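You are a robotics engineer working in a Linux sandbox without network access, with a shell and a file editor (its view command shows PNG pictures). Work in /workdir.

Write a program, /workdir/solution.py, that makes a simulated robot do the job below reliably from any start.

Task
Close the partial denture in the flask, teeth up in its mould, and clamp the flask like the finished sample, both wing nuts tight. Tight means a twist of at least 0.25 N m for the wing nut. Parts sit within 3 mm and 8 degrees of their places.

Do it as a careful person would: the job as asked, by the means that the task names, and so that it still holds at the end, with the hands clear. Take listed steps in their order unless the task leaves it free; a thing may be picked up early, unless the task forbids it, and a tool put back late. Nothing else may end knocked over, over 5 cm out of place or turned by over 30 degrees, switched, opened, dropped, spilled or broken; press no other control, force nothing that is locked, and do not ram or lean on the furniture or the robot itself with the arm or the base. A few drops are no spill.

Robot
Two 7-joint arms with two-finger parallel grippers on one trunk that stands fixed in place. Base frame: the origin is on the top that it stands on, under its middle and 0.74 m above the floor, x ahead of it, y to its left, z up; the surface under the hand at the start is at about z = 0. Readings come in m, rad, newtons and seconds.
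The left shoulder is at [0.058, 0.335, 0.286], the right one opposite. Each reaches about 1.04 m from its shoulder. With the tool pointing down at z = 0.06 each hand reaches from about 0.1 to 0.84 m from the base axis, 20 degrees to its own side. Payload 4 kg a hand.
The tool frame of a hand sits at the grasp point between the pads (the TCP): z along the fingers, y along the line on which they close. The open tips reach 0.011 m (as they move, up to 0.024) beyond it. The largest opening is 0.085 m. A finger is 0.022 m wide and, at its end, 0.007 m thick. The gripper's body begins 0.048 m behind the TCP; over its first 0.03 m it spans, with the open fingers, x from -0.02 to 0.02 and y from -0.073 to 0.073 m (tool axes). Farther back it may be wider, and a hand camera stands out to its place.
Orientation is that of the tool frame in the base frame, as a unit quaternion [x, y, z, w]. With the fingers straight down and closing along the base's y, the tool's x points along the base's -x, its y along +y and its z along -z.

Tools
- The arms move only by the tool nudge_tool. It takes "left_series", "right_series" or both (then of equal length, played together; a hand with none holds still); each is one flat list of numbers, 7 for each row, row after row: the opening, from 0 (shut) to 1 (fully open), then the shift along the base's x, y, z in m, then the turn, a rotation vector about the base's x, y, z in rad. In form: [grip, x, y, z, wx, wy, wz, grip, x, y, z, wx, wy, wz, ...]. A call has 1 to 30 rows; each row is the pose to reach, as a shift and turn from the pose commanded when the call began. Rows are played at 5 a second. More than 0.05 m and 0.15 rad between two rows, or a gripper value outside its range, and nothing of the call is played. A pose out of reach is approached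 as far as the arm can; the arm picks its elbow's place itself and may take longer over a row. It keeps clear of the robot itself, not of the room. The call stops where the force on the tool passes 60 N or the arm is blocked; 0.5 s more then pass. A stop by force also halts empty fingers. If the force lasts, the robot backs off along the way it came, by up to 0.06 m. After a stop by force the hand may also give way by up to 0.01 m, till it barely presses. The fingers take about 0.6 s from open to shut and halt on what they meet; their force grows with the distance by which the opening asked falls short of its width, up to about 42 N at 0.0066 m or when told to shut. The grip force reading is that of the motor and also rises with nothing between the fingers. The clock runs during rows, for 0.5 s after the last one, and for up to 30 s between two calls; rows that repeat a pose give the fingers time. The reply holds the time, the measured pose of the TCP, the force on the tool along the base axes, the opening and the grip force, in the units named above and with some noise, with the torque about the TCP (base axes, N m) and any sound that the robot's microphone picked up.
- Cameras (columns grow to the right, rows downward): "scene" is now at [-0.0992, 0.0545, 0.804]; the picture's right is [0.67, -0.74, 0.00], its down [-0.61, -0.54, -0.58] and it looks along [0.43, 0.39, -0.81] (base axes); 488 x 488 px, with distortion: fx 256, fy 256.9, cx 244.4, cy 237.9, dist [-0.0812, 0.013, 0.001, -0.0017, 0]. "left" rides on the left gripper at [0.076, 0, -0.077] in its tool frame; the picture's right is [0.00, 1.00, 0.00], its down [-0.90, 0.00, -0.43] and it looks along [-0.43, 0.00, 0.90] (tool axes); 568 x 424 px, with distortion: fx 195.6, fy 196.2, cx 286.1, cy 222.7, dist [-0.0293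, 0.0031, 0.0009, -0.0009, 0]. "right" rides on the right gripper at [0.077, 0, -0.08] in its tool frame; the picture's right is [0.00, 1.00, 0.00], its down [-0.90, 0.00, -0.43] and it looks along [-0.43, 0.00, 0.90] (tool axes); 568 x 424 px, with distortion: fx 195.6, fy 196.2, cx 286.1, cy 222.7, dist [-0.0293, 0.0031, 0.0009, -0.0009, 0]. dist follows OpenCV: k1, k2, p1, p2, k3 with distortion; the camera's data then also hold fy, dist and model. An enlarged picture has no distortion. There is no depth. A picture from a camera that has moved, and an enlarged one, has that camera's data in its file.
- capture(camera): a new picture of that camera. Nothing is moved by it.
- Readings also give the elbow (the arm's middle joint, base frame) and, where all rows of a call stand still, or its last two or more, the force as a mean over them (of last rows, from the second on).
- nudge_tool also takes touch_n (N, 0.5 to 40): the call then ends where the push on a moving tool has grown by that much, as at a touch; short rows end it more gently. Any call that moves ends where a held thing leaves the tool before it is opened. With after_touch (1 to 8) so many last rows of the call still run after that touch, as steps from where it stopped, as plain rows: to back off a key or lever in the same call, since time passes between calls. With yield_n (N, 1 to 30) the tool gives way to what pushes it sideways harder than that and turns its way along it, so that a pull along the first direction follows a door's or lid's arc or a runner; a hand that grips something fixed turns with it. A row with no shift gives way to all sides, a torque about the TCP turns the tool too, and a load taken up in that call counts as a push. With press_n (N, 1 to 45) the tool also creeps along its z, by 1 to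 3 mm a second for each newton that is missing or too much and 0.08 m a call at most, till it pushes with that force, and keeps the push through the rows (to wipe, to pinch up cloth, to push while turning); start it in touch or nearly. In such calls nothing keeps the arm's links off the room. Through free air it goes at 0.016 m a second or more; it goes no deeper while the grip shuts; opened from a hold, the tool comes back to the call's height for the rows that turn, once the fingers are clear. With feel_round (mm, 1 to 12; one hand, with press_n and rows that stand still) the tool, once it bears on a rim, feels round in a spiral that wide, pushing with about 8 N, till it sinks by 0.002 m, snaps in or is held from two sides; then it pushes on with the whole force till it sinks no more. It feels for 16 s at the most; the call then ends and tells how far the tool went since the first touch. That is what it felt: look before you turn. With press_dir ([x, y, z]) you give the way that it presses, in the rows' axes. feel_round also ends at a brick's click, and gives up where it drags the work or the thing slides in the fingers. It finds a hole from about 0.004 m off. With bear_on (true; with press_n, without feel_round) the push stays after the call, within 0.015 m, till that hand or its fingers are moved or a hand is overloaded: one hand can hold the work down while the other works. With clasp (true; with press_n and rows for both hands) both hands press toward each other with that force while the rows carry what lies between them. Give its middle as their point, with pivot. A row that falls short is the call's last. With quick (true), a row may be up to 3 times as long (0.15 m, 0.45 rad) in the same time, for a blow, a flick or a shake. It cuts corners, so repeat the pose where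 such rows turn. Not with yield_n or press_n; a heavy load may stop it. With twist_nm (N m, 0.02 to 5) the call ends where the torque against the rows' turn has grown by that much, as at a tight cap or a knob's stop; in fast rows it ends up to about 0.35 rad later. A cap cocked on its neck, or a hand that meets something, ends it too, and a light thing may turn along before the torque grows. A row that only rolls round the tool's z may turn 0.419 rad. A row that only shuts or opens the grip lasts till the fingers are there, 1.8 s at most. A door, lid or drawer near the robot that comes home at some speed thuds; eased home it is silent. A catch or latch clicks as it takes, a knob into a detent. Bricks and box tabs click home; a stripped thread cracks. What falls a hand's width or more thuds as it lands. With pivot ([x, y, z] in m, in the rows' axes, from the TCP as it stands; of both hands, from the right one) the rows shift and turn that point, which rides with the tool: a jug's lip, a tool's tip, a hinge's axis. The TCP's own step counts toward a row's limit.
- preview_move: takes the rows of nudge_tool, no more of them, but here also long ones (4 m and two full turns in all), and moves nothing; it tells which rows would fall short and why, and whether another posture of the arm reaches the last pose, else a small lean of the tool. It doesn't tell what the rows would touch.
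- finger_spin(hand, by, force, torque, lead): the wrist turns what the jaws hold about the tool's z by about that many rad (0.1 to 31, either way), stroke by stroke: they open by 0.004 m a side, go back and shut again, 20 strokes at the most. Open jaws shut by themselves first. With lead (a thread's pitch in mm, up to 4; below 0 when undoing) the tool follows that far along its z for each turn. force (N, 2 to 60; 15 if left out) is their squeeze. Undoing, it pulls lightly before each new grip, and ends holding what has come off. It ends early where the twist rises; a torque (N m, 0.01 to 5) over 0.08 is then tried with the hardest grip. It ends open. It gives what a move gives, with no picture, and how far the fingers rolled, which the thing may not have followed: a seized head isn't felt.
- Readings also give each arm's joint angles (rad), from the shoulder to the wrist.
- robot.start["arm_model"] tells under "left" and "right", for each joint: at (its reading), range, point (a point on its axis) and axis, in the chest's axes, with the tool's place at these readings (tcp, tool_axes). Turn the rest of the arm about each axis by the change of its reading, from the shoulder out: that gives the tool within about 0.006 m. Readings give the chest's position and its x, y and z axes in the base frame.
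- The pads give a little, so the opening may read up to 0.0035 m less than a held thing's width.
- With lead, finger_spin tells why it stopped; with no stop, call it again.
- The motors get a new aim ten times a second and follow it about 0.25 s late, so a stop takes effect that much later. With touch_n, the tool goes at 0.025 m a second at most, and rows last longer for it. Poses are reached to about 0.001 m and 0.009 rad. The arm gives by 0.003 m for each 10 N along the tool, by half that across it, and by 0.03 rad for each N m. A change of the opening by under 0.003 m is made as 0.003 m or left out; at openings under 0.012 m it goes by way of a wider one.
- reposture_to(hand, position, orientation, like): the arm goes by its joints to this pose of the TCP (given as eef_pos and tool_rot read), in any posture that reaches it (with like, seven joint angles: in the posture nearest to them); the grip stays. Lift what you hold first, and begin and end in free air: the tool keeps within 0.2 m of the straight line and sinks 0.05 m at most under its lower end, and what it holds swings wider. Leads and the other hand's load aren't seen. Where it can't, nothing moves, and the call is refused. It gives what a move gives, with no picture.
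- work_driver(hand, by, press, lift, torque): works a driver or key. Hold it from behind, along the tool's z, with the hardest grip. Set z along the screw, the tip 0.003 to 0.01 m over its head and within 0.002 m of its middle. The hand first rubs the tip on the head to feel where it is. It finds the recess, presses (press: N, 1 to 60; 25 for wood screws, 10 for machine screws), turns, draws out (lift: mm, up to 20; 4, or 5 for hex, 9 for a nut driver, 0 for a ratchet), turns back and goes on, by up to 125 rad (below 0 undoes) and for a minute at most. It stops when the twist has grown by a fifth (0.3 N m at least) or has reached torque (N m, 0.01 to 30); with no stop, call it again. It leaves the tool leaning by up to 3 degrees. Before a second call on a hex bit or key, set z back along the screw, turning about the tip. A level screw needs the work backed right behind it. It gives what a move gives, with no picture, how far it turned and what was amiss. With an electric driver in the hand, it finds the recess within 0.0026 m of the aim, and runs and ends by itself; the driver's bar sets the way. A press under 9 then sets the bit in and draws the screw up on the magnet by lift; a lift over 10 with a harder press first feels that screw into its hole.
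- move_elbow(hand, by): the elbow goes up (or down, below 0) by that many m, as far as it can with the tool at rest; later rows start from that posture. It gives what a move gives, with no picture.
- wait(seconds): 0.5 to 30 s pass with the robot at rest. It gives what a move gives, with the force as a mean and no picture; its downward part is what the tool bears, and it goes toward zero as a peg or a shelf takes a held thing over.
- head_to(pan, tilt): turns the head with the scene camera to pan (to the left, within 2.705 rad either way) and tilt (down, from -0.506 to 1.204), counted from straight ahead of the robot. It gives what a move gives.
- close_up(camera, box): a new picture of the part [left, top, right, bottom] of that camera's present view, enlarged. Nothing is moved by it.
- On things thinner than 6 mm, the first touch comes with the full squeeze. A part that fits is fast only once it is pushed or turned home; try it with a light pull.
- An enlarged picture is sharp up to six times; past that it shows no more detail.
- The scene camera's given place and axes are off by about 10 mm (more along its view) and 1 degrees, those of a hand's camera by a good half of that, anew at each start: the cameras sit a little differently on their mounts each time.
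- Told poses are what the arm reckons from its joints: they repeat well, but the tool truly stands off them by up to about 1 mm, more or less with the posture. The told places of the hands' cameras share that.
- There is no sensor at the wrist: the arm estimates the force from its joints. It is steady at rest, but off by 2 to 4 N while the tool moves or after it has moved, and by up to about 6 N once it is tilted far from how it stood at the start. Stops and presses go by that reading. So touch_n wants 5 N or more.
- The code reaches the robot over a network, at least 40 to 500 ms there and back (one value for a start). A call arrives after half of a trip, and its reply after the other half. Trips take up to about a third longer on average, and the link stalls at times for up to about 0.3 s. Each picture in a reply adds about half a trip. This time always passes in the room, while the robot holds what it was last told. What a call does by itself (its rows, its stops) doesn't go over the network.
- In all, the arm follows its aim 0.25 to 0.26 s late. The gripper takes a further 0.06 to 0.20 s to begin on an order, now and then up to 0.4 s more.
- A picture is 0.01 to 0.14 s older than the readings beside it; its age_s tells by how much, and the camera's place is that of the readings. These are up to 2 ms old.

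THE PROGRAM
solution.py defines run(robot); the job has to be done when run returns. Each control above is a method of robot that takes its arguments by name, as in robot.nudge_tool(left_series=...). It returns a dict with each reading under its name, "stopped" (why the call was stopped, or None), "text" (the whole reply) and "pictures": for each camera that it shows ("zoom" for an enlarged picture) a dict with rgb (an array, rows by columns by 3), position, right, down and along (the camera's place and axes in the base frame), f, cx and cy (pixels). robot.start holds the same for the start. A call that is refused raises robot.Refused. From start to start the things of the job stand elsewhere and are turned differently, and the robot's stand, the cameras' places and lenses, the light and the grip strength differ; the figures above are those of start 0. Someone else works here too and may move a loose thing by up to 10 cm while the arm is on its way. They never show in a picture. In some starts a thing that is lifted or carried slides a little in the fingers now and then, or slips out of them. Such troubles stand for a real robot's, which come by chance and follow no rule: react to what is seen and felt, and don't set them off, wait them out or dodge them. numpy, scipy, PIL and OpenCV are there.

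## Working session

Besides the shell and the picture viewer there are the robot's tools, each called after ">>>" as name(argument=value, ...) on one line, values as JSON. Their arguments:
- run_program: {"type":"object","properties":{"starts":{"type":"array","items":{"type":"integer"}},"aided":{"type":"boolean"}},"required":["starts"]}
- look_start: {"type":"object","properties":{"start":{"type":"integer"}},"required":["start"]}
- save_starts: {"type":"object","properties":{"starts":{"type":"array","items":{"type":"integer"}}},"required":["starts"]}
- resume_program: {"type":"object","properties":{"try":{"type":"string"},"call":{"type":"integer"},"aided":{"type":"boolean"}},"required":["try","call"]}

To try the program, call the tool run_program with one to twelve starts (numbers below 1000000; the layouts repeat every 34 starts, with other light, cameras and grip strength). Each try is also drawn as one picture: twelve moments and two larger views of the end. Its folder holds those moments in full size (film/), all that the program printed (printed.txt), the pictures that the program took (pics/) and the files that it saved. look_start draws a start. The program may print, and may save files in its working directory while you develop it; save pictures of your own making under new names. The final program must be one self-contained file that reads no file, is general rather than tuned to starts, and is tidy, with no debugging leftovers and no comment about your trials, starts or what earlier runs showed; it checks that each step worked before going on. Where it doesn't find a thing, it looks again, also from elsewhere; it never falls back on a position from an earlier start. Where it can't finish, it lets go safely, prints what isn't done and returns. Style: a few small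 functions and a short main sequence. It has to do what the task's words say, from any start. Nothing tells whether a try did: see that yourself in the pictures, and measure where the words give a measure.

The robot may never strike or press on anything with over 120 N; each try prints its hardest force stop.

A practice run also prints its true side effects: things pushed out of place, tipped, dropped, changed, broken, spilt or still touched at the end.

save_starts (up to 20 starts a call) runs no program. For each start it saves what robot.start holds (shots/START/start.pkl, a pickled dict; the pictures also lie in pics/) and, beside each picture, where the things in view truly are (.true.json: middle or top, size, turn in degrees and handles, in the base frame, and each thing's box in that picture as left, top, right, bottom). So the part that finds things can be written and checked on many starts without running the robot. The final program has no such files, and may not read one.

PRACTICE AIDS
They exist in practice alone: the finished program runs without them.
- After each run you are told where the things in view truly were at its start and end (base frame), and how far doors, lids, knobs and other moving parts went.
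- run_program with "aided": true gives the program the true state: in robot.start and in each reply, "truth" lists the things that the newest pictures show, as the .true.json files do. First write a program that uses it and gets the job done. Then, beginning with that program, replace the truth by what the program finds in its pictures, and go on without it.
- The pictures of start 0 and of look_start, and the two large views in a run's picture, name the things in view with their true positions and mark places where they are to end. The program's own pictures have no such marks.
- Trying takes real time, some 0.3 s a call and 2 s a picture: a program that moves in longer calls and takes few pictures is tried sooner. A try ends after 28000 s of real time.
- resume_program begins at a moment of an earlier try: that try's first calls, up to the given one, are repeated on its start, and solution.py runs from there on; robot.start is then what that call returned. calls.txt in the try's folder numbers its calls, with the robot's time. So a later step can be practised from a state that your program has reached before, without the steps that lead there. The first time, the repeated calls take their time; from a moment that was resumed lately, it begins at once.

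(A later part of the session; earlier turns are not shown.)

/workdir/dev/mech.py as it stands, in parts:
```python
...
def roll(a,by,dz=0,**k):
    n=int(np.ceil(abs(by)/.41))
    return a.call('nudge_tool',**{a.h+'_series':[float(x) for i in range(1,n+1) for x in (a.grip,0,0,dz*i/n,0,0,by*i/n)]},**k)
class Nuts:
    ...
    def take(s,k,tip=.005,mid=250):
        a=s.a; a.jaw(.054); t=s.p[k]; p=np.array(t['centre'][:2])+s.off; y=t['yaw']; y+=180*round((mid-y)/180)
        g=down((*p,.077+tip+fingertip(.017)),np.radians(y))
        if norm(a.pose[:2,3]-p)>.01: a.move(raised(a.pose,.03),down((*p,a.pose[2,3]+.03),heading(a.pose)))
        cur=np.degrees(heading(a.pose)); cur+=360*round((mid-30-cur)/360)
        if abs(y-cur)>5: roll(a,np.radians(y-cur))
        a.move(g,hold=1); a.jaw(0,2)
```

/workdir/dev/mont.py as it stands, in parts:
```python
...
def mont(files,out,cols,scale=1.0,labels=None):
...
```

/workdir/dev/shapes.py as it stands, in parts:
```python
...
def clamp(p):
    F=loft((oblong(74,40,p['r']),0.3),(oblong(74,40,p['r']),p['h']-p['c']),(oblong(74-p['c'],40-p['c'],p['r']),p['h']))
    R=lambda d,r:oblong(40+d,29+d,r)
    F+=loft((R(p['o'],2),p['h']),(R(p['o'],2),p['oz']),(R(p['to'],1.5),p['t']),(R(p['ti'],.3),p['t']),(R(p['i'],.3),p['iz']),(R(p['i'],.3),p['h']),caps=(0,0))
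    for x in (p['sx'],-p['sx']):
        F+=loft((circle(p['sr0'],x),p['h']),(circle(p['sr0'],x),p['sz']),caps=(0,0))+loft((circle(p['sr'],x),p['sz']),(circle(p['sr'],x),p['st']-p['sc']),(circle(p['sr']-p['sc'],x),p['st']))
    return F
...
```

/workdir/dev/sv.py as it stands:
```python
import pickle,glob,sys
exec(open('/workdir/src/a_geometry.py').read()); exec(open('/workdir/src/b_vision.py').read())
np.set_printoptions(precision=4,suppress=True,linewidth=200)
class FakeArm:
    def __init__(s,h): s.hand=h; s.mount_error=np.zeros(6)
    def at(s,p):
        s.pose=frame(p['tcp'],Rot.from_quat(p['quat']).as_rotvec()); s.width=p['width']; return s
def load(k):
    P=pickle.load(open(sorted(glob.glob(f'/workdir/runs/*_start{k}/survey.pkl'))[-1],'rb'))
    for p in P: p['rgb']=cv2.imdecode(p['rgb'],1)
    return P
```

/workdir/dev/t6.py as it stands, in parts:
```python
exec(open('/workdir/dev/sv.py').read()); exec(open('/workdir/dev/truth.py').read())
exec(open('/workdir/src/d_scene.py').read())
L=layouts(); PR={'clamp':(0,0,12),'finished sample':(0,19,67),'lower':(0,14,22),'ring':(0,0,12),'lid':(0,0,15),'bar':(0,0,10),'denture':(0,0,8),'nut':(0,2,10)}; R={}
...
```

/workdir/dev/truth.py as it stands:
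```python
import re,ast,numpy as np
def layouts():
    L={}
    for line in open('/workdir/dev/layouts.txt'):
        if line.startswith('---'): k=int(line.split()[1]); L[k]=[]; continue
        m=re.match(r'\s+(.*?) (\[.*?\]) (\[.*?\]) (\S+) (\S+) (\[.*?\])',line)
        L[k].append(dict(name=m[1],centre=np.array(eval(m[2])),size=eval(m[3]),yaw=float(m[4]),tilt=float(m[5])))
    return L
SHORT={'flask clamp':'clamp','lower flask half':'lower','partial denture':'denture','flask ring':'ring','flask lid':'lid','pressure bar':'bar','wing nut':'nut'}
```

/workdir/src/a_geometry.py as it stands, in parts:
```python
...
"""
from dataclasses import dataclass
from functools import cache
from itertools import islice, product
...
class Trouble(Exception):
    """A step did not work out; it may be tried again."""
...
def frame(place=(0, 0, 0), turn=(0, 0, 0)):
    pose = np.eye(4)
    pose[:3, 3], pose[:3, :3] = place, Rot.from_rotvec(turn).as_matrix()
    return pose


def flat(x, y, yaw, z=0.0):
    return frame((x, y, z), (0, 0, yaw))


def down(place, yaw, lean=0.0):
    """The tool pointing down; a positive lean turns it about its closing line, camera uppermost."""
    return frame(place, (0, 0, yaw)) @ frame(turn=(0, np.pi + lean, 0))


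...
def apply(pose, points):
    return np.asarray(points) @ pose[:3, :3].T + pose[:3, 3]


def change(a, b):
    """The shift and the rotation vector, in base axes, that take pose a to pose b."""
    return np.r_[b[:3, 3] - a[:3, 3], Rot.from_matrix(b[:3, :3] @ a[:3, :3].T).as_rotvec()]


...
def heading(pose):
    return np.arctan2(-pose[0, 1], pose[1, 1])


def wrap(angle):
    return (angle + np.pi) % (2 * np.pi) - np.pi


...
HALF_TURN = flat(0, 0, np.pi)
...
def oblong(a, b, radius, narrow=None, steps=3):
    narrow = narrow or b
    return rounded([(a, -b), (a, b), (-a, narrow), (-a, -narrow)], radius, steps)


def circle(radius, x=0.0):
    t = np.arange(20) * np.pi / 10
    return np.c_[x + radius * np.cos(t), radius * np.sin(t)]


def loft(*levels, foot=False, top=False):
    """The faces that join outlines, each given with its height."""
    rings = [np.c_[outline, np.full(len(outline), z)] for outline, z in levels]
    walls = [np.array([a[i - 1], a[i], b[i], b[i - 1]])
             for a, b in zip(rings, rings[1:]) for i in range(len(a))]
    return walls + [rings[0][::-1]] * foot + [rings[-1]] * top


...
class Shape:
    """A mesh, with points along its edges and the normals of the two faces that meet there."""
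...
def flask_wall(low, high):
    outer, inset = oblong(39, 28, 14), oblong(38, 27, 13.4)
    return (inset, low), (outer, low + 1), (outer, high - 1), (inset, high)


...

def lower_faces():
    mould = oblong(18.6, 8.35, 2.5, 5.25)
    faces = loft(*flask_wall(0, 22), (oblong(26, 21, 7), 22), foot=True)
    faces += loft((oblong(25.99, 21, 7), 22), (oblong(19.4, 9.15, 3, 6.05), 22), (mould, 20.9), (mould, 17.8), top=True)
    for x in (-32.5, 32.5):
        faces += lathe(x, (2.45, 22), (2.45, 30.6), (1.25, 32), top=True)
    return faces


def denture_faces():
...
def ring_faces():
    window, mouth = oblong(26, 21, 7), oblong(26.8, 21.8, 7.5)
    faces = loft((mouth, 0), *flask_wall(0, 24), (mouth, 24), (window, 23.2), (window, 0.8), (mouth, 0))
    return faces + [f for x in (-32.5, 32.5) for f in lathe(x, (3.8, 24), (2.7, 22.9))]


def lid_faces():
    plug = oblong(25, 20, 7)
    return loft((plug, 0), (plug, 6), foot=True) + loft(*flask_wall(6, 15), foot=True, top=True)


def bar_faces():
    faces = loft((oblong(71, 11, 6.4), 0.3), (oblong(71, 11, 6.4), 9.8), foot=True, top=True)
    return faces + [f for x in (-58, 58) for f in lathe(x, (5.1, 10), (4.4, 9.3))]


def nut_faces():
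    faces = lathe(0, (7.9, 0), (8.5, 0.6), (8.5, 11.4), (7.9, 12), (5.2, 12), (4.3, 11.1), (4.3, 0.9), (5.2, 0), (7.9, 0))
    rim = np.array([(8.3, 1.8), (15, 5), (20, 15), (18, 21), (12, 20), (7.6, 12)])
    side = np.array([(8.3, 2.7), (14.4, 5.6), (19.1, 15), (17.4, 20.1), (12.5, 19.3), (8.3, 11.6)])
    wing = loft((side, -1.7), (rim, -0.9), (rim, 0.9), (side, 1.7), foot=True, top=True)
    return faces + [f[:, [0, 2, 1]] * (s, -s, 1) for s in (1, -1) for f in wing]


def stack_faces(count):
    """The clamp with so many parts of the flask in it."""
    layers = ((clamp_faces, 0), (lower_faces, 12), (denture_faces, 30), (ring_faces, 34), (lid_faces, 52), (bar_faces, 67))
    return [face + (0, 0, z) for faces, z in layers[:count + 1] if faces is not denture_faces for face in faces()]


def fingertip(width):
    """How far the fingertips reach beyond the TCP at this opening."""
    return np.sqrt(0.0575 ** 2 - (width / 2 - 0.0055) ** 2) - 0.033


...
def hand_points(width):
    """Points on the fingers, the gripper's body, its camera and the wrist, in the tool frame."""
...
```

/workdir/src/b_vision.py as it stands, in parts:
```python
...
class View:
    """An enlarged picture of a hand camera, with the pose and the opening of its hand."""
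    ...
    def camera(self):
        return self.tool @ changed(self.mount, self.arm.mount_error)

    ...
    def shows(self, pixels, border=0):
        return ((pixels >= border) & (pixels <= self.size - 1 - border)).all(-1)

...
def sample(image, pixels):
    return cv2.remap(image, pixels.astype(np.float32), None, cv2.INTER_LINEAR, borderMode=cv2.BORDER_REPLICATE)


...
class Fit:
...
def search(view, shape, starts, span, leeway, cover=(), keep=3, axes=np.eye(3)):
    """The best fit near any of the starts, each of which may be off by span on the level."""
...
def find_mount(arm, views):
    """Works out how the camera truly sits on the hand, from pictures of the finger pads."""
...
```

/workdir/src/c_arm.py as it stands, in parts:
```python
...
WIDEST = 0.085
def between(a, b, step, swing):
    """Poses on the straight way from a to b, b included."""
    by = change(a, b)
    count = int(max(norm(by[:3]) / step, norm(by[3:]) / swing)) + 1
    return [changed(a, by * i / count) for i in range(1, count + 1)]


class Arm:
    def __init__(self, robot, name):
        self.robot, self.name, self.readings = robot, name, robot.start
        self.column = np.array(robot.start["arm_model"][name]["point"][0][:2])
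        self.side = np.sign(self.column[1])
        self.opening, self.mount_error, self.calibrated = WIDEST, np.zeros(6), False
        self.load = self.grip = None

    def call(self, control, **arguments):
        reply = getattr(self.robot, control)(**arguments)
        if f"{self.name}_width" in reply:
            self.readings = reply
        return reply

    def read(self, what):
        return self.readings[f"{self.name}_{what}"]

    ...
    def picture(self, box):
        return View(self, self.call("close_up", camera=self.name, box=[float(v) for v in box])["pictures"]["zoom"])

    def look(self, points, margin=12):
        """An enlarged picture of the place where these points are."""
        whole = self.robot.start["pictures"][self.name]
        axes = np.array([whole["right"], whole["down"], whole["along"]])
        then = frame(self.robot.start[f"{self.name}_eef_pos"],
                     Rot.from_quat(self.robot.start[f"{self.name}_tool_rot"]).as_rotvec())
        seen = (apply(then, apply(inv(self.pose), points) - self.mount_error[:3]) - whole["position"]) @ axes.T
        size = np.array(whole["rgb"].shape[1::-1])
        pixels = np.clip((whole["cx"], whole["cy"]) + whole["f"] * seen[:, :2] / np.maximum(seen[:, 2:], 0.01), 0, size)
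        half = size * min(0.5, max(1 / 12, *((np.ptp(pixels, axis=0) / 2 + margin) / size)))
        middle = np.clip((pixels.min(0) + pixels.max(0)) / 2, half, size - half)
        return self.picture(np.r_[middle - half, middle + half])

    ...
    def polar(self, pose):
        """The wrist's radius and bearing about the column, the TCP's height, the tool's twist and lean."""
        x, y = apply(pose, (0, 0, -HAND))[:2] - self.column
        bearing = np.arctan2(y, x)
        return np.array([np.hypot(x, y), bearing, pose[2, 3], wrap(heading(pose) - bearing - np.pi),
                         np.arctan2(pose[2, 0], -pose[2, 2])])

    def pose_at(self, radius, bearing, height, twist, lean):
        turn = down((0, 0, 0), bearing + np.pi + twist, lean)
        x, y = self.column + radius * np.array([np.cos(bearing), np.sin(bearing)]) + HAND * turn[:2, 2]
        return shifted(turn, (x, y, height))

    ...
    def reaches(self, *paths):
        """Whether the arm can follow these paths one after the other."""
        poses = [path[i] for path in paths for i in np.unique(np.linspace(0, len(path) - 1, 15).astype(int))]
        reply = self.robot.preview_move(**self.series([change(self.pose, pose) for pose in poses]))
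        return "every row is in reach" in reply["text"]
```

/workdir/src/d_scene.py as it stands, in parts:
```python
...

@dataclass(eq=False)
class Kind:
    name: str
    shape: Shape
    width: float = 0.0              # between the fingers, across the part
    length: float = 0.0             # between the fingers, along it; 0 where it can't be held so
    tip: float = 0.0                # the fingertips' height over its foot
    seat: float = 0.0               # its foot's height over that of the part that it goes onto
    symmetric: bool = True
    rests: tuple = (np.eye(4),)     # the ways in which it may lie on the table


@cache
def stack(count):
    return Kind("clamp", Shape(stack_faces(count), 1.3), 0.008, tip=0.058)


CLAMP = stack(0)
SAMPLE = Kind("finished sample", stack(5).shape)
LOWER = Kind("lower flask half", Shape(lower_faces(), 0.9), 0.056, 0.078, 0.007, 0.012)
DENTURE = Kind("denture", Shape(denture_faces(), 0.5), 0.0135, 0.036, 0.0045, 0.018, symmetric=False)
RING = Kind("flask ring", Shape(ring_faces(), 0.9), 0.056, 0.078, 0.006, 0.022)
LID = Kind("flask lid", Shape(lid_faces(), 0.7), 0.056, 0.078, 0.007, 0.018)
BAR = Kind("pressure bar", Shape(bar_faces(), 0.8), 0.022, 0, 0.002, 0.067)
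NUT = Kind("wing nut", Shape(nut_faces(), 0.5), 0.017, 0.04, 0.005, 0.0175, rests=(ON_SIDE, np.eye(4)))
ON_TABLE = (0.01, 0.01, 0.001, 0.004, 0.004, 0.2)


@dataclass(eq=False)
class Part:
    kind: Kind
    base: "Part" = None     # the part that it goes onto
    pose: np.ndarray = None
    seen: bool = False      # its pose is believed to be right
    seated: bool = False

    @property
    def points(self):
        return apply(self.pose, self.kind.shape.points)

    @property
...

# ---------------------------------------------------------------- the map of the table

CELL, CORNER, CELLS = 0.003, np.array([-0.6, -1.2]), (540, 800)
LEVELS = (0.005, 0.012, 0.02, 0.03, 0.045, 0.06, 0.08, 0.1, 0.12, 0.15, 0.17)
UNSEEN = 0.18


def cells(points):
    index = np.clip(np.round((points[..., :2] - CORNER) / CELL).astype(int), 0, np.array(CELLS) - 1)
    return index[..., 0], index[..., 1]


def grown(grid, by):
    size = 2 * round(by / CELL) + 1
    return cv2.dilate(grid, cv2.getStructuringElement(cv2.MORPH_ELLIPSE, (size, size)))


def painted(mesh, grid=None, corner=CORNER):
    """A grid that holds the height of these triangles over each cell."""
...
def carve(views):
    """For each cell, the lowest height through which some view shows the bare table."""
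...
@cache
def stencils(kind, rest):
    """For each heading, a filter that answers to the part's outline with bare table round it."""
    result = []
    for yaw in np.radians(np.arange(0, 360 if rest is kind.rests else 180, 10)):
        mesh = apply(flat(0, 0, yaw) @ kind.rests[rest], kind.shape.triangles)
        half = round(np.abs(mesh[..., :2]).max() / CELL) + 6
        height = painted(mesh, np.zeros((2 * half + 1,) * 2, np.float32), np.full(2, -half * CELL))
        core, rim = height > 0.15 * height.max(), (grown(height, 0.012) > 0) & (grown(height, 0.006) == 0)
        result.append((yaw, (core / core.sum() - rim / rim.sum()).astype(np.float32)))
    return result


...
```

```bash
cd /workdir && python - <<'E'
s=open('src/a_geometry.py').read()
a=s.index("def stack_faces"); b=s.index("def fingertip(")
s=s[:a]+'''def stack_faces(count):
    """The clamp with so many parts in their places."""
    layers = [(clamp_faces, 0, 0), (lower_faces, 0, 12), (denture_faces, 0, 30), (ring_faces, 0, 34),
              (lid_faces, 0, 52), (bar_faces, 0, 67), (nut_faces, -58, 77), (nut_faces, 58, 77)]
    return [face + (x, 0, z) for faces, x, z in layers[:count + 1] if faces is not denture_faces for face in faces()]


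'''+s[b:]
s=s.replace('''def lower_faces():
    mould = oblong(18.6, 8.35, 2.5, 5.25)
    faces = loft(*flask_wall(0, 22), (oblong(26, 21, 7), 22), foot=True)
    faces += loft((oblong(25.99, 21, 7), 22), (oblong(19.4, 9.15, 3, 6.05), 22), (mould, 20.9), (mould, 17.8), top=True)
''','''def mould_faces(*surround):
    hollow = oblong(18.6, 8.35, 2.5, 5.25)
    return loft(*surround, (oblong(19.4, 9.15, 3, 6.05), 22), (hollow, 20.9), (hollow, 17.8), top=True)


def lower_faces():
    faces = loft(*flask_wall(0, 22), (oblong(26, 21, 7), 22), foot=True) + mould_faces((oblong(25.99, 21, 7), 22))
''')
open('src/a_geometry.py','w').write(s)

s=open('src/d_scene.py').read()
a=s.index("STUDS ="); b=s.index("# ---------------------------------------------------------------- the map")
s=s[:a]+'''@dataclass(eq=False)
class Rest:
    """A way in which a part may lie on the table, and the holds that the fingers can then take.

    A hold gives, in mm and degrees: x, y and heading of the tool, the width between the fingers and the
    height of their tips. The first hold is the one with which the part is set up or put in its place.
    """
    holds: tuple
    pose: np.ndarray = field(default_factory=frame)

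    @property
    def upright(self):
        return self.pose[2, 2] > 0.9


@dataclass(eq=False)
class Kind:
    name: str
    shape: Shape
    rests: list
    warmth: float = None        # log of red over blue about its middle
    seat: float = 0.0           # the height of its foot over that of the part that it goes onto
    hovers: tuple = ()          # heights over its seat at which it is lined up
    telltale: Shape = None      # the edges that tell one end from the other


@cache
def stack(count):
    by_stud = Rest([(x, 0, 90, 8, 58) for x in (-58, 58)])
    return Kind("clamp", Shape(stack_faces(count), 1.3), [by_stud], None if count else -0.4)


def by_sides(tip):
    return [Rest([(0, 0, 0, 56, tip), (0, 0, 90, 78, tip)])]


STUDS = (-0.058, 0.058)
NUT_ON_SIDE = Rest([(0, -9.5, 90, 40, 2), (0, -5.5, 90, 40, 2), (0, 1.5, 0, 18, 2)],
                   frame((0, 0.0105, 0.0085), (np.pi / 2, 0, 0)))
DENTURE_SHAPE = Shape(denture_faces(), 0.5)
SAMPLE = Kind("finished sample", Shape(stack_faces(7), 1.3), [Rest([])], 0.26)
LOWER = Kind("lower flask half", Shape(lower_faces(), 0.9), by_sides(7), 0.2, 0.012, (0.03, 0.008), Shape(mould_faces(), 0.5))
DENTURE = Kind("denture", DENTURE_SHAPE, [Rest([(0, 0, 0, 13.5, 4.5), (0, 0, 90, 36, 2)])], 0.12, 0.018, (0.025, 0.009),
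               DENTURE_SHAPE)
RING = Kind("flask ring", Shape(ring_faces(), 0.9), by_sides(6), -0.35, 0.022, (0.03, 0.014))
LID = Kind("flask lid", Shape(lid_faces(), 0.7), by_sides(7), 0.9, 0.018, (0.03, 0.01))
BAR = Kind("pressure bar", Shape(bar_faces(), 0.8), [Rest([(0, 0, 0, 22, 2)])], -0.08, 0.067, (0.05, 0.034))
NUT = Kind("wing nut", Shape(nut_faces(), 0.5), [Rest([(0, 0, 0, 17, 5)]), NUT_ON_SIDE], -0.18, 0.0175, (0.028, 0.015))
ON_TABLE = (0.01, 0.01, 0.001, 0.004, 0.004, 0.2)


@dataclass(eq=False)
class Part:
    kind: Kind
    base: "Part" = None         # the part that it goes onto
    offset: float = 0.0         # where along that part
    pose: np.ndarray = None
    rest: Rest = None
    seen: bool = False          # whether it is believed to be at that pose
    seated: bool = False

    @property
    def points(self):
        return apply(self.pose, self.kind.shape.points)

    @property
    def mesh(self):
        return apply(self.pose, self.kind.shape.triangles)

    @property
    def seat(self):
        return self.base.pose @ frame((self.offset, 0, self.kind.seat))


'''+s[b:]
a=s.index("@cache\ndef stencils"); 
s=s[:a]+'''def post_gap(points):
    """How near these points come to the robot's mast and to the columns of its arms."""
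    return min(np.where(points[..., 2] < top, norm(points[..., :2] - place, axis=-1), 1).min() for place, top in POSTS) - 0.046


def obstacles(heights, parts):
    """From the carved map: the table's top, and safe heights for all that is on it except these parts."""
    table = np.zeros(CELLS, np.uint8)
    cv2.fillConvexPoly(table, cv2.convexHull(cv2.findNonZero((heights == 0).astype(np.uint8))), 1)
    known = grown((painted(np.concatenate([part.mesh for part in parts])) > 0).astype(np.uint8), 0.015) > 0
    posts = np.zeros(CELLS, np.uint8)
    posts[cells(np.array([place for place, _ in POSTS]))] = 1
    posts = grown(posts, 0.06) > 0
    result = np.minimum(0.7 * (CELL * cv2.distanceTransform(1 - table, cv2.DIST_L2, 5) - 0.05), UNSEEN).clip(0)
    count, labels = cv2.connectedComponents(((heights > 0) & (grown(1 - table, 0.012) == 0)).astype(np.uint8))
    for blob in (labels == label for label in range(1, count)):
        if blob.sum() > 12 and known[blob].mean() < 0.6:
            unknown = heights * (blob & ~known & ~posts)
            if not posts[blob].any():   # it may be wider at the top than at the foot
                unknown = grown((unknown > 0) * unknown.max(), 0.15 * unknown.max())
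            result = np.maximum(result, unknown)
    return grown(1 - table, 0.03) == 0, result


# ---------------------------------------------------------------- finding the parts

@cache
def stencils(kind, rest):
    """For each heading, a filter that answers to the part's outline with bare table round it."""
    result = []
    for yaw in np.radians(np.arange(0, 180 if rest.upright else 360, 10)):
        mesh = apply(flat(0, 0, yaw) @ rest.pose, kind.shape.triangles)
        half = round(np.abs(mesh[..., :2]).max() / CELL) + 6
        height = painted(mesh, np.zeros((2 * half + 1,) * 2, np.float32), np.full(2, -half * CELL))
        core, rim = height > 0.15 * height.max(), (grown(height, 0.012) > 0) & (grown(height, 0.006) == 0)
        result.append((yaw, (core / core.sum() - rim / rim.sum()).astype(np.float32)))
    return result


def likely_places(occupied, wanted, kind, rest):
    """Where the map shows something with the outline of such a part, and how clearly."""
    yaws, filters = zip(*stencils(kind, rest))
    answers = np.array([cv2.filter2D(occupied, -1, f) for f in filters])
    best = answers.max(0) * wanted
    for _ in range(8):
        i, j = np.unravel_index(best.argmax(), CELLS)
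        if best[i, j] > 0.4:
            yield flat(*(CORNER + CELL * np.array([i, j])), yaws[answers[:, i, j].argmax()]), best[i, j]
        cv2.circle(best, (int(j), int(i)), 8, 0, -1)


def clearness(view, place, radius):
    """How good a view is of this place: near, steep, and with bare table to be seen round it."""
    if not view.shows(view.pixels(place), 15):
        return 0
    pixels = view.pixels(np.c_[circle(radius) + place[:2], np.zeros(20)])
    bare = view.bare[tuple(pixels[view.shows(pixels)].round().astype(int).T[::-1])].sum() / 20
    return bare ** 2 * view.camera[2, 3] / norm(view.camera[:3, 3] - place) ** 2


def warmth(view, kind, pose):
    a, b = 0.55 * kind.shape.points.max(0)[:2]
    height = 0.012 if kind.name == "clamp" else 0.7 * kind.shape.points[:, 2].max()
    middle = np.array([(x * a, y * b, height) for x, y in product(np.linspace(-1, 1, 7), repeat=2)])
    red, _, blue = np.log(sample(view.image, view.pixels(apply(pose, middle))[None])[0] + 4).T
    return np.mean(red - blue)


def examine(views, kind, rest, place):
    """Fits a part to the clearest views of a place; the score is for its edges and its colour."""
    radius = norm(kind.shape.points[:, :2], axis=1).max()
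    views = sorted(views, key=lambda view: -clearness(view, place[:3, 3], radius + 0.008))[:2]
    turns = np.radians((-8, 0, 8) if radius > 0.03 else range(-40, 41, 10))
    starts = [place @ flat(0, 0, turn + flip) @ rest.pose for turn in turns for flip in (0, np.pi)]
    fits = [search(view, kind.shape, starts, 0.007, ON_TABLE, keep=2) for view in views]
    off = 0 if kind.warmth is None else min(abs(warmth(v, kind, f.pose) - kind.warmth) for v, f in zip(views, fits))
    return Fit(max(fits, key=lambda f: f.score).pose, np.mean([f.score for f in fits]) - 0.6 * max(0, off - 0.15))


def area(kind, pose):
    """The cells on and closely round a part."""
    grid = np.zeros(CELLS, np.uint8)
    i, j = cells(apply(pose, kind.shape.points))
    cv2.fillConvexPoly(grid, cv2.convexHull(np.c_[j, i].astype(np.int32)), 1)
    return grown(grid, 0.003) > 0


def identify(views, heights, missing, known):
    """Gives each missing part the place that fits it best among those that no other part has."""
    occupied, free = (heights > 0).astype(np.float32), np.ones(CELLS, bool)
    for part in known:
        free &= ~area(part.kind, part.pose)
    found = [(outline + f.score, kind, rest, f.pose)
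             for kind in {part.kind for part in missing} for rest in kind.rests
             for place, outline in likely_places(occupied, free, kind, rest)
             for f in [examine(views, kind, rest, place)] if f.score > 0.4 and outline + f.score > 1.27]
    for _, kind, rest, pose in sorted(found, key=lambda entry: -entry[0]):
        part = next((part for part in missing if part.kind is kind and not part.seen), None)
        if part and free[area(kind, pose)].mean() > 0.7:
            part.pose, part.rest, part.seen = pose, rest, True
            free &= ~area(kind, pose)
'''
s=s.replace("UNSEEN = 0.18\n","UNSEEN = 0.18\nPOSTS = (((0, 0), 1.0), ((0.06, 0.33), 0.35), ((0.06, -0.33), 0.35))\n")
open('src/d_scene.py','w').write(s)
s=open('src/a_geometry.py').read().replace("from dataclasses import dataclass\n","from dataclasses import dataclass, field\n"); open('src/a_geometry.py','w').write(s)
E
cat > dev/t5.py <<'E'
exec(open('/workdir/dev/sv.py').read()); exec(open('/workdir/dev/truth.py').read())
exec(open('/workdir/src/d_scene.py').read())
import time; sys.path.insert(0,'dev'); from mont import mont
L=layouts(); ims=[]
for k in map(int,sys.argv[1:]):
    A=load(k); V=[]
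    for h in ('left','right'):
        a=FakeArm(h); PV=[View(a.at(p),p) for p in A if p['tag'][0]=='finger' and p['hand']==h][:2]
        if PV: find_mount(a,PV); V+=[View(a.at(p),p) for p in A if p['tag'][0]=='station' and p['hand']==h]
    t=time.time(); H=carve(V); parts=[Part(k) for k in (stack(0),SAMPLE,LOWER,RING,LID,BAR,DENTURE,NUT,NUT)]; identify(V,H,parts,[]); print('---',k,round(time.time()-t,1))
    for p in parts:
        if not p.seen: print(p.kind.name,'MISSING'); continue
        tr=min(L[k],key=lambda t:norm(t['centre'][:2]-p.pose[:2,3])); c=apply(p.pose,(0,0,.0105))
        print(p.kind.name[-7:],tr['name'][-7:],((c-tr['centre'])[:2]*1e3).round(),round((np.degrees(np.arctan2(p.pose[1,0],p.pose[0,0]))-tr['yaw']+90)%360-90),end=' | ')
    table,O=obstacles(H,[p for p in parts if p.seen]); O=np.maximum(O,painted(np.concatenate([p.mesh for p in parts if p.seen]))); print()
    im=cv2.applyColorMap((np.sqrt(O/.2)*255).astype(np.uint8),cv2.COLORMAP_TURBO); im[table&(O==0)]=255; ims.append(im[::-1,::-1][20:450])
mont(ims,'dev/m1.png',2,1)
E
python dev/t5.py 0 13 20
```

```text
--- 0 20.6
clamp k clamp [ 0. -0.] 1 |  sample  sample [-1.  1.] 181 | sk half sk half [-2.  0.] 0 | sk ring sk ring [ 3. -1.] 0 | ask lid ask lid [-1.  0.] 180 | ure bar ure bar [-1. -0.] 180 | denture denture [-1. -3.] -2 | ing nut ing nut [-3.  0.] 0 | ing nut ing nut [-2.  0.] -1 | 
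--- 13 19.4
clamp k clamp [-2. -1.] 180 |  sample  sample [-1. -1.] 0 | sk half sk half [-0. -1.] 0 | sk ring sk ring [-0.  0.] 0 | ask lid ask lid [-0. -2.] 0 | ure bar ure bar [-0. -3.] 0 | denture denture [-1. -2.] 0 | ing nut ing nut [-1.  1.] -1 | ing nut ing nut [-1. -1.] 0 | 
--- 20 21.3
clamp k clamp [ 3. -0.] -2 |  sample  sample [1. 2.] 0 | sk half sk half [ 0. -0.] 0 | sk ring sk ring [ 0. -1.] 0 | ask lid ask lid [ 1. -1.] 180 | ure bar ure bar [1. 9.] 0 | denture denture [0. 2.] 1 | ing nut ing nut [2. 0.] -1 | ing nut ing nut [-2.  1.] 1 | 
```

View /workdir/dev/m1.png

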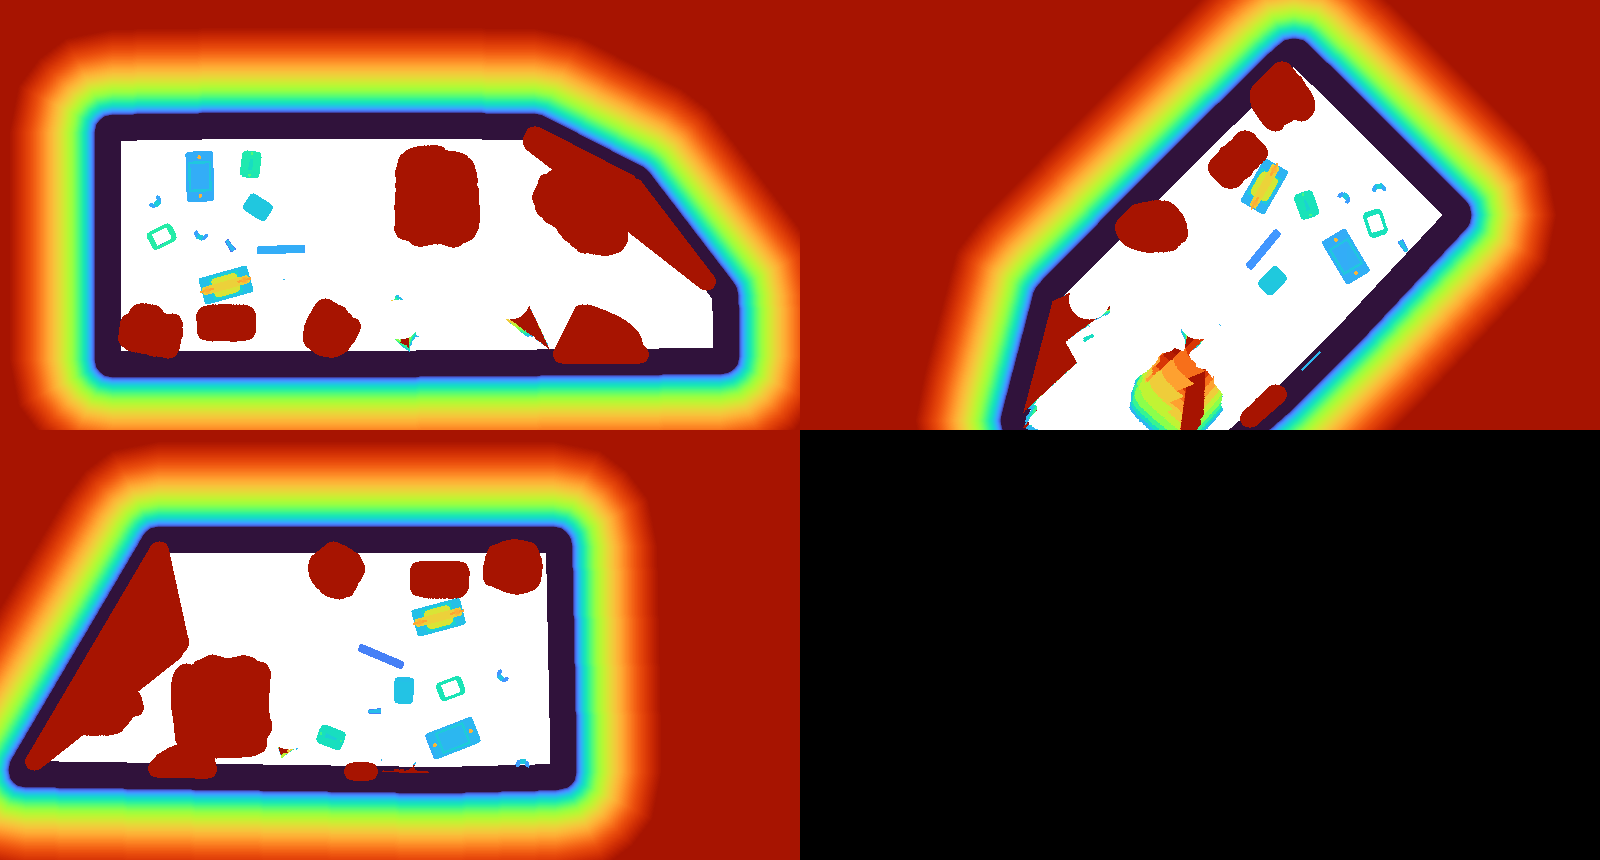

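```bash
cd /workdir && sed -i 's/(grown(1 - table, 0.012) == 0)/(grown(1 - table, 0.021) == 0)/' src/d_scene.py && cat > src/e_plan.py <<'E'


# ---------------------------------------------------------------- planning

HOVER = 0.055       # the hand waits this high over a grip
SPARE = 0.012       # the jaws open this much wider than what they take


class Bench:
    """The arms, the parts and all else that is known about the table."""

    def __init__(self, robot):
        self.arms = [Arm(robot, "left"), Arm(robot, "right")]
        self.clamp, self.sample = Part(stack(0)), Part(SAMPLE)
        lower = Part(LOWER, self.clamp)
        ring = Part(RING, lower)
        self.bar = Part(BAR, self.clamp)
        self.flask = [lower, Part(DENTURE, lower), ring, Part(LID, ring), self.bar]
        self.nuts = [Part(NUT, self.bar, stud) for stud in STUDS]
        self.parts = [self.clamp, *self.flask, *self.nuts]
        self.table, self.others = None, np.full(CELLS, UNSEEN, np.float32)
        self.worker = self.active = None
        eye = robot.start["pictures"]["scene"]
        self.middle = (np.array(eye["position"]) - np.array(eye["along"]) * eye["position"][2] / eye["along"][2])[:2]

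    @property
    def things(self):
        return [part for part in self.parts + [self.sample] if part.pose is not None]

    def room(self, without=None):
        meshes = [part.mesh for part in self.things if part is not without]
        return Room(np.maximum(self.others, painted(np.concatenate(meshes))) if meshes else self.others)

    def cover(self, part):
        """The meshes of the other parts nearby, which may hide this one."""
        return [other.mesh for other in self.things if other is not part and other.seen
                and norm(other.pose[:3, 3] - part.pose[:3, 3]) < 0.2]


class Room:
    """The heights over which a hand has to stay, with narrow and with wide margins."""

    def __init__(self, heights):
        self.narrow = np.maximum(heights, grown(heights * (heights > 0.04), 0.006))
        self.wide, self.generous = grown(heights, 0.012), grown(heights, 0.024)

    def cost(self, arm, tool, width):
        """How awkward a pose of the tool is; infinite where the hand can't be."""
        radius, bearing, _, twist, lean = arm.polar(tool)
        if not 0.245 < radius < 0.68:
            return np.inf
        points = apply(tool, hand_points(min(WIDEST, width + SPARE)))
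        gap = post_gap(points)
        if gap < 0.004 or (points[:, 2] < self.narrow[cells(points)]).any():
            return np.inf
        close = (points[:, 2] < self.wide[cells(points)]).any()
        return (close + 20 * max(0, 0.04 - gap) + 0.1 * twist ** 2 + 3 * max(0, abs(twist) - 2.6) + abs(lean)
                + 15 * max(0, 0.3 - radius, radius - 0.6) + max(0, -arm.side * bearing - 1.2))


@dataclass
class Grip:
    pose: np.ndarray    # of the tool, in the part's frame
    width: float


def grip_for(rest, hold, flip=0.0, lean=0.0):
    x, y, _, width, tip = np.array(hold) / 1000
    corner = down((x, y, tip + 0.005 + 0.006 * abs(np.sin(lean))), np.radians(hold[2]) + flip, lean)
    return Grip(inv(rest.pose) @ corner @ frame((0, 0, 0.005 - fingertip(width))), width)


def onward_grips(rest):
    """The grips with which a part that lies so can be put in its place or, at least, be set up."""
    return [grip_for(rest, rest.holds[0], flip) for flip in ((0, np.pi) if rest.upright else (0,))]


def all_grips(rest):
    return [grip_for(rest, hold, flip, lean) for hold in rest.holds for flip in (0, np.pi)
            for lean in np.radians((0, -20, 15, 30, 45, 60))]


def detours(a, b):
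    """Ways between two places in an arm's polar coordinates, the plainest first."""
    upright = [np.array([0.42, p[1], p[2], np.clip(p[3], -2, 2), 0]) for p in (a, b)]
    ahead = (upright[0] + upright[1]) / 2 * (1, 0, 1, 1, 1)
    return ([a, b], [a, np.r_[b[0], a[1], b[2:]], b], [a, np.r_[a[0], b[1], a[2:]], b],
            [a, *upright, b], [a, ahead, b], [a, upright[0], ahead, upright[1], b])


def sweep(arm, knots):
    """Polar coordinates along the knots, close enough together for the rows of a call."""
    line = [knots[0]]
    for a, b in zip(knots, knots[1:]):
        poses = [arm.pose_at(*p) for p in np.linspace(a, b, 9)]
        steps = np.array([change(p, q) for p, q in zip(poses, poses[1:])])
        count = int(8 * max(norm(steps[:, :3], axis=1).max() / 0.04, norm(steps[:, 3:], axis=1).max() / 0.13)) + 1
        line += list(np.linspace(a, b, count + 1)[1:])
    return np.array(line)


def route(room, arm, goal, load=np.zeros((0, 3)), before=None):
    """A path of poses to the goal over all that is in the way, with the twist at its end; or None.

    It starts where the arm is or, to plan ahead, at the end of the route given as before.
    """
    start, twist = (before[0][-1], before[1]) if before else (arm.pose, arm.twist)
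    a, b = arm.polar(start), arm.polar(goal)
    a[3] = twist + wrap(a[3] - twist)
    body = np.vstack([hand_points(arm.opening), load])
    twists = sorted((t for t in b[3] + np.array([0, -2, 2]) * np.pi if abs(t) < 3.7), key=lambda t: abs(t - a[3]) + 2 * abs(t))
    for knots in (way for ways in zip(*[detours(a, np.r_[b[:3], t, b[4]]) for t in twists]) for way in ways):
        line = sweep(arm, knots)
        points = np.array([apply(arm.pose_at(*p), body) for p in line])
        lacking = (room.generous[cells(points)] + 0.015 - points[..., 2]).max(1)
        line[:, 2] = np.maximum(line[:, 2], (line[:, 2] + lacking).max())
        poses = [arm.pose_at(*p) for p in line]
        if post_gap(np.array([apply(pose, body) for pose in poses[1:]])) > 0.002:
            path = between(start, poses[0], 0.035, 0.12) + poses[1:] + between(poses[-1], goal, 0.035, 0.12)
            if arm.reaches(*([before[0]] if before else []), path):
                return path, line[-1, 3]
    return None


@dataclass
class Move:
    """An arm takes a part with a grip and lets it go at the goal; it should then come to rest as told."""
    arm: Arm
    grip: Grip
    goal: np.ndarray
    rest: Rest = None       # None for its seat
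    result: np.ndarray = None


def load_points(part, grip):
    return apply(inv(grip.pose), part.kind.shape.points[::12])


def first_possible(room, part, takes, moves):
    """The first move that the arm can really make; takes are pairs of arm and grip, moves(take) their moves."""
    costs = [room.cost(arm, part.pose @ grip.pose, grip.width) for arm, grip in takes]
    for i in [i for i in np.argsort(costs) if costs[i] < np.inf][:14]:
        arm, grip = takes[i]
        options = list(islice(moves(arm, grip), 4))
        there = options and route(room, arm, part.pose @ grip.pose)
        for move in options if there else ():
            if route(room, arm, move.goal @ grip.pose, load_points(part, grip), there):
                return move
    return None


def seats(part):
    if part.kind is NUT:
        return [part.seat @ flat(0, 0, yaw) for yaw in (np.pi / 2, -np.pi / 2)]
    return [part.seat] + [part.seat @ HALF_TURN] * (part.kind is not DENTURE)


def seating_move(bench, room, part):
    around = Room(np.maximum(bench.others, painted(np.concatenate([p.mesh for p in bench.things if not p.seated
                                                                   and p not in (part, bench.clamp)] + [np.zeros((1, 3, 3))]))))

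    def moves(arm, grip):
        costs = [(around.cost(arm, seat @ grip.pose, grip.width), seat) for seat in seats(part)]
        return (Move(arm, grip, seat) for cost, seat in sorted(costs, key=lambda c: c[0]) if cost < np.inf)
    return first_possible(room, part, [(bench.worker, grip) for grip in onward_grips(part.rest)], moves)


def can_work(room, arm, clamp):
    """Whether an arm can fill the clamp and turn both nuts where it stands."""
    radii, bearings = np.array([arm.polar(down(apply(clamp, (x, 0, 0)), 0))[:2] for x in STUDS]).T
    if radii.min() < 0.26 or radii.max() > 0.63 or (arm.side * bearings).min() < -1.3:
        return False
    tools = [arm.pose_at(r, b, 0.1, twist, 0) for r, b in zip(radii, bearings) for twist in np.linspace(-2.1, 2.1, 7)]
    tools += [clamp @ down((0, 0, 0.037), yaw) for yaw in (0, np.pi)]
    return (post_gap(np.array([apply(tool, hand_points(0.06)) for tool in tools])) > 0.02
            and all(room.cost(arm, tool, 0.05) < np.inf for tool in tools))


def spots(bench, room, part, rest):
    """Free places where the part, lying so, is handy for the working arm; the nearest first."""
    arm, outline = bench.worker, apply(rest.pose, part.kind.shape.points[::6])
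    places = [arm.column + radius * np.array([np.cos(bearing), np.sin(bearing)])
              for radius in np.arange(0.3, 0.57, 0.035) for bearing in arm.side * np.arange(-1.2, 2.2, 0.035 / radius)]
    places.sort(key=lambda p: norm(p - part.pose[:2, 3]) + 0.3 * norm(p - bench.clamp.pose[:2, 3]))
    yaws = heading(part.pose @ inv(part.rest.pose)) + np.radians(sorted(range(-160, 181, 20), key=abs))
    for place, yaw in product((p for p in places if bench.table[cells(p)] and not room.generous[cells(p)]), yaws):
        level = flat(*place, yaw)
        under = cells(apply(level, outline))
        if bench.table[under].all() and not room.generous[under].any():
            if can_work(room, arm, level) if part is bench.clamp else all(
                    room.cost(arm, level @ rest.pose @ grip.pose, grip.width) < 0.6 for grip in onward_grips(rest)):
                yield level


def table_move(bench, room, part, takes, rest, release):
    """A move to a free spot, where the part is let go in the release pose and comes to the given rest."""
    free = list(islice(spots(bench, room, part, rest), 1500))

    def moves(arm, grip):
        tried = []
        for level in free:
            if all(norm(change(level, other) * (10, 10, 0, 0, 0, 1)) > 1 for other in tried):
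                if room.cost(arm, level @ release @ grip.pose, grip.width) < 0.8 + abs(arm.polar(release @ grip.pose)[4]):
                    tried.append(level)
                    yield Move(arm, grip, level @ release, rest, level @ rest.pose)
    return first_possible(room, part, takes, moves)


def next_move(bench, part):
    """The move that does most for a part: to its seat, else setting it up, else to a handier spot."""
    room, move = bench.room(without=part), None
    if not part.rest.upright:
        tipping = frame((0, 0, 0.003), (np.radians(20), 0, 0))
        takes = [(arm, grip) for arm in bench.arms for grip in onward_grips(part.rest)]
        move = table_move(bench, room, part, takes, part.kind.rests[0], tipping)
    elif part is not bench.clamp:
        move = seating_move(bench, room, part)
    takes = list(product(bench.arms, all_grips(part.rest)))
    move = move or table_move(bench, room, part, takes, part.rest, part.rest.pose)
    if not move:
        raise Trouble(f"no way was found to move the {part.kind.name}")
    return move


def choose_worker(bench):
    """The arm that can work at the clamp where it stands, or else that has the most parts in easy reach."""
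    room = bench.room(without=bench.clamp)

    def merit(arm):
        radii = np.array([norm(part.pose[:2, 3] - arm.column) for part in bench.parts])
        return 10 * can_work(room, arm, bench.clamp.pose) + ((radii > 0.25) & (radii < 0.65)).sum() - radii.mean()
    bench.worker = max(bench.arms, key=merit)
E
python - <<'E'
s=open('/workdir/src/c_arm.py').read()
s=s.replace("        self.load = self.grip = None\n","        self.load = self.grip = None\n        self.twist = -self.read(\"joint angles\")[6]\n")
open('/workdir/src/c_arm.py','w').write(s)
E
cat > dev/t7.py <<'E'
# offline planning on the true layouts, without previews
exec(open('/workdir/dev/sv.py').read()); exec(open('/workdir/dev/truth.py').read())
for f in ('c_arm','d_scene','e_plan'): exec(open(f'/workdir/src/{f}.py').read())
import time,types
L=layouts(); Arm.reaches=lambda s,*p:True
def setup(k,robot=None):
    robot=robot or types.SimpleNamespace(start=pickle.load(open(f'/workdir/shots/{k}/start.pkl','rb'))); b=Bench(robot); fam=1 if k in(8,9,13,17) else 2 if k in (20,23,27,30) else 0
    ref={0:5,1:9,2:20}[fam]; S=[t for t in L[k] if t['name']=='finished sample']; sh=np.zeros(3)
    if fam==0: t0=[t for t in L[k] if 'shirt' in t['name']]; sh=(S[0]['centre']-(.104,.52,.049)) if S else t0[0]['centre']-(.352,-.105,.031); sh[2]=0
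    H,table=pickle.load(open(f'/workdir/dev/map{fam}.pkl','rb')); roll=lambda A:np.roll(A,tuple(np.round(sh[:2]/CELL).astype(int)),(0,1)); b.others,b.table=roll(H),roll(table)
    for t in L[k]:
        n=SHORT.get(t['name'])
        if n:
            p=next(p for p in b.parts if n in p.kind.name and not p.seen); p.rest=p.kind.rests[n=='nut']; p.pose=flat(*t['centre'][:2],np.radians(t['yaw']))@p.rest.pose; p.seen=True
    t=S[0] if S else dict(centre=np.array((.104,.52,0))+sh,yaw=105); b.sample.pose=flat(*t['centre'][:2],np.radians(t['yaw'])); b.sample.seen=True
    return b
if __name__=='__main__':
  if sys.argv[1]=='maps':
    for fam,k in enumerate((0,13,20)):
        A=load(k); V=[]
        for h in ('left','right'):
            a=FakeArm(h); PV=[View(a.at(p),p) for p in A if p['tag'][0]=='finger' and p['hand']==h][:2]
            if PV: find_mount(a,PV); V+=[View(a.at(p),p) for p in A if p['tag'][0]=='station' and p['hand']==h]
        H=carve(V); parts=[Part(k) for k in (stack(0),SAMPLE,LOWER,RING,LID,BAR,DENTURE,NUT,NUT)]; identify(V,H,parts,[]); table,O=obstacles(H,parts); pickle.dump((O,table),open(f'dev/map{fam}.pkl','wb'))
    sys.exit()
  for k in map(int,sys.argv[1:]):
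    b=setup(k); t=time.time(); choose_worker(b); out=[]
    for p in b.parts:
        for i in range(4):
            if p.seated or (p is b.clamp and can_work(b.room(p),b.worker,p.pose)): break
            try: m=next_move(b,p)
            except Trouble as e: out.append(p.kind.name[-4:]+' FAIL'); p.seated=True; p.pose=p.seat if p.base else p.pose; break
            if m.rest is None: p.pose=m.goal; p.seated=True
            else:
                if m.rest is p.rest: q=m.arm.polar(p.pose@m.grip.pose); out.append(f"{p.kind.name[-4:]}:{m.arm.name[0]} w{m.grip.width*1e3:.0f} l{np.degrees(q[4]):.0f} t{np.degrees(q[3]):.0f} d{norm(m.goal[:2,3]-p.pose[:2,3])*100:.0f}")
                p.pose,p.rest=m.result,m.rest
    print(k,b.worker.name[0],round(time.time()-t),'; '.join(out),flush=True)
E
python dev/t7.py maps; (python dev/t7.py $(seq 0 16) > dev/o1.txt 2>&1 &  python dev/t7.py $(seq 17 33) > dev/o2.txt 2>&1; wait; cat dev/o1.txt dev/o2.txt)
```

```text
0 l 5 ture:l w14 l-20 t-8 d6;  bar:r w22 l30 t19 d15
1 l 5  lid:r w56 l15 t31 d17;  bar:l w22 l-20 t-47 d7
2 l 4  bar:r w22 l15 t2 d12
3 l 5 lamp:l w8 l-0 t65 d4;  bar:r w22 l30 t13 d22
4 l 4  bar:r w22 l30 t16 d11
5 l 4  bar:r w22 l15 t-5 d8
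6 l 6  lid:r w78 l-0 t-57 d17;  bar:r w22 l15 t23 d8
7 l 4  bar:l w22 l-20 t55 d7
8 r 4 lamp:l w8 l45 t-46 d13; half:l w78 l-0 t87 d23;  lid:l w78 l-0 t28 d15;  nut:r w18 l-0 t-4 d1
9 r 3 ring:r w78 l-20 t-17 d15;  bar:l w22 l-0 t15 d10
10 l 6 lamp:l w8 l-0 t83 d2
11 l 3 
12 l 4  bar:r w22 l15 t-14 d11
13 r 4 lamp:r w8 l-20 t-23 d27;  lid:l w78 l30 t-66 d18;  bar:l w22 l-0 t35 d10;  nut:r w18 l-0 t-108 d1
14 l 6  lid:r w56 l-20 t-98 d21;  bar:r w22 l30 t42 d8
15 l 4  lid:l w56 l-20 t6 d12;  bar:l w22 l-20 t18 d17
16 l 4  bar:l w22 l-20 t55 d9
17 r 6 half:l w56 l-0 t-27 d22; ture:l w36 l-0 t4 d7;  lid:r w78 l15 t-9 d5;  bar:l w22 l-0 t18 d15;  nut:r w40 l-20 t23 d7;  nut:l w18 l30 t-1 d22
18 l 4 lamp:l w8 l-0 t60 d3
19 l 4  bar:r w22 l30 t23 d10
20 l 7 lamp:l w8 l15 t-74 d55; half:r w78 l-0 t66 d35;  nut:r w18 l45 t-161 d36
21 l 4  bar:r w22 l15 t-2 d14
22 l 4  bar:r w22 l15 t-16 d12
23 l 9 lamp:l w8 l-0 t55 d13; ture:l w14 l-20 t-130 d36; ring:l w78 l15 t-17 d39;  lid:r w78 l-20 t-85 d18;  nut:l w40 l30 t-47 d27
24 l 4  bar:l w22 l-20 t33 d8
25 l 6 half:r w78 l15 t16 d13;  lid:l w56 l-20 t-13 d11;  bar FAIL;  nut:l w18 l-20 t15 d7
26 l 4  lid:r w78 l45 t20 d20
27 l 9 lamp:r w8 l-0 t-66 d7; half:r w56 l-0 t-43 d30; ture:l w14 l-20 t7 d25; ring:l w78 l30 t-24 d41;  nut:r w40 l-20 t-22 d30
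28 l 4  bar:l w22 l-20 t-28 d8
29 l 6  bar:r w22 l15 t26 d7;  nut:l w40 l-20 t26 d10
30 l 7 lamp:l w8 l-0 t-11 d45; half:r w78 l-0 t-41 d18;  nut:r w40 l45 t178 d20
31 l 5 lamp:l w8 l-0 t-46 d24;  bar:l w22 l45 t-164 d20;  nut:l w18 l-0 t35 d2
32 l 5  lid:r w78 l30 t39 d26;  bar:r w22 l30 t16 d15;  nut:l w40 l30 t-161 d17
33 l 4  bar:l w22 l45 t137 d10
```

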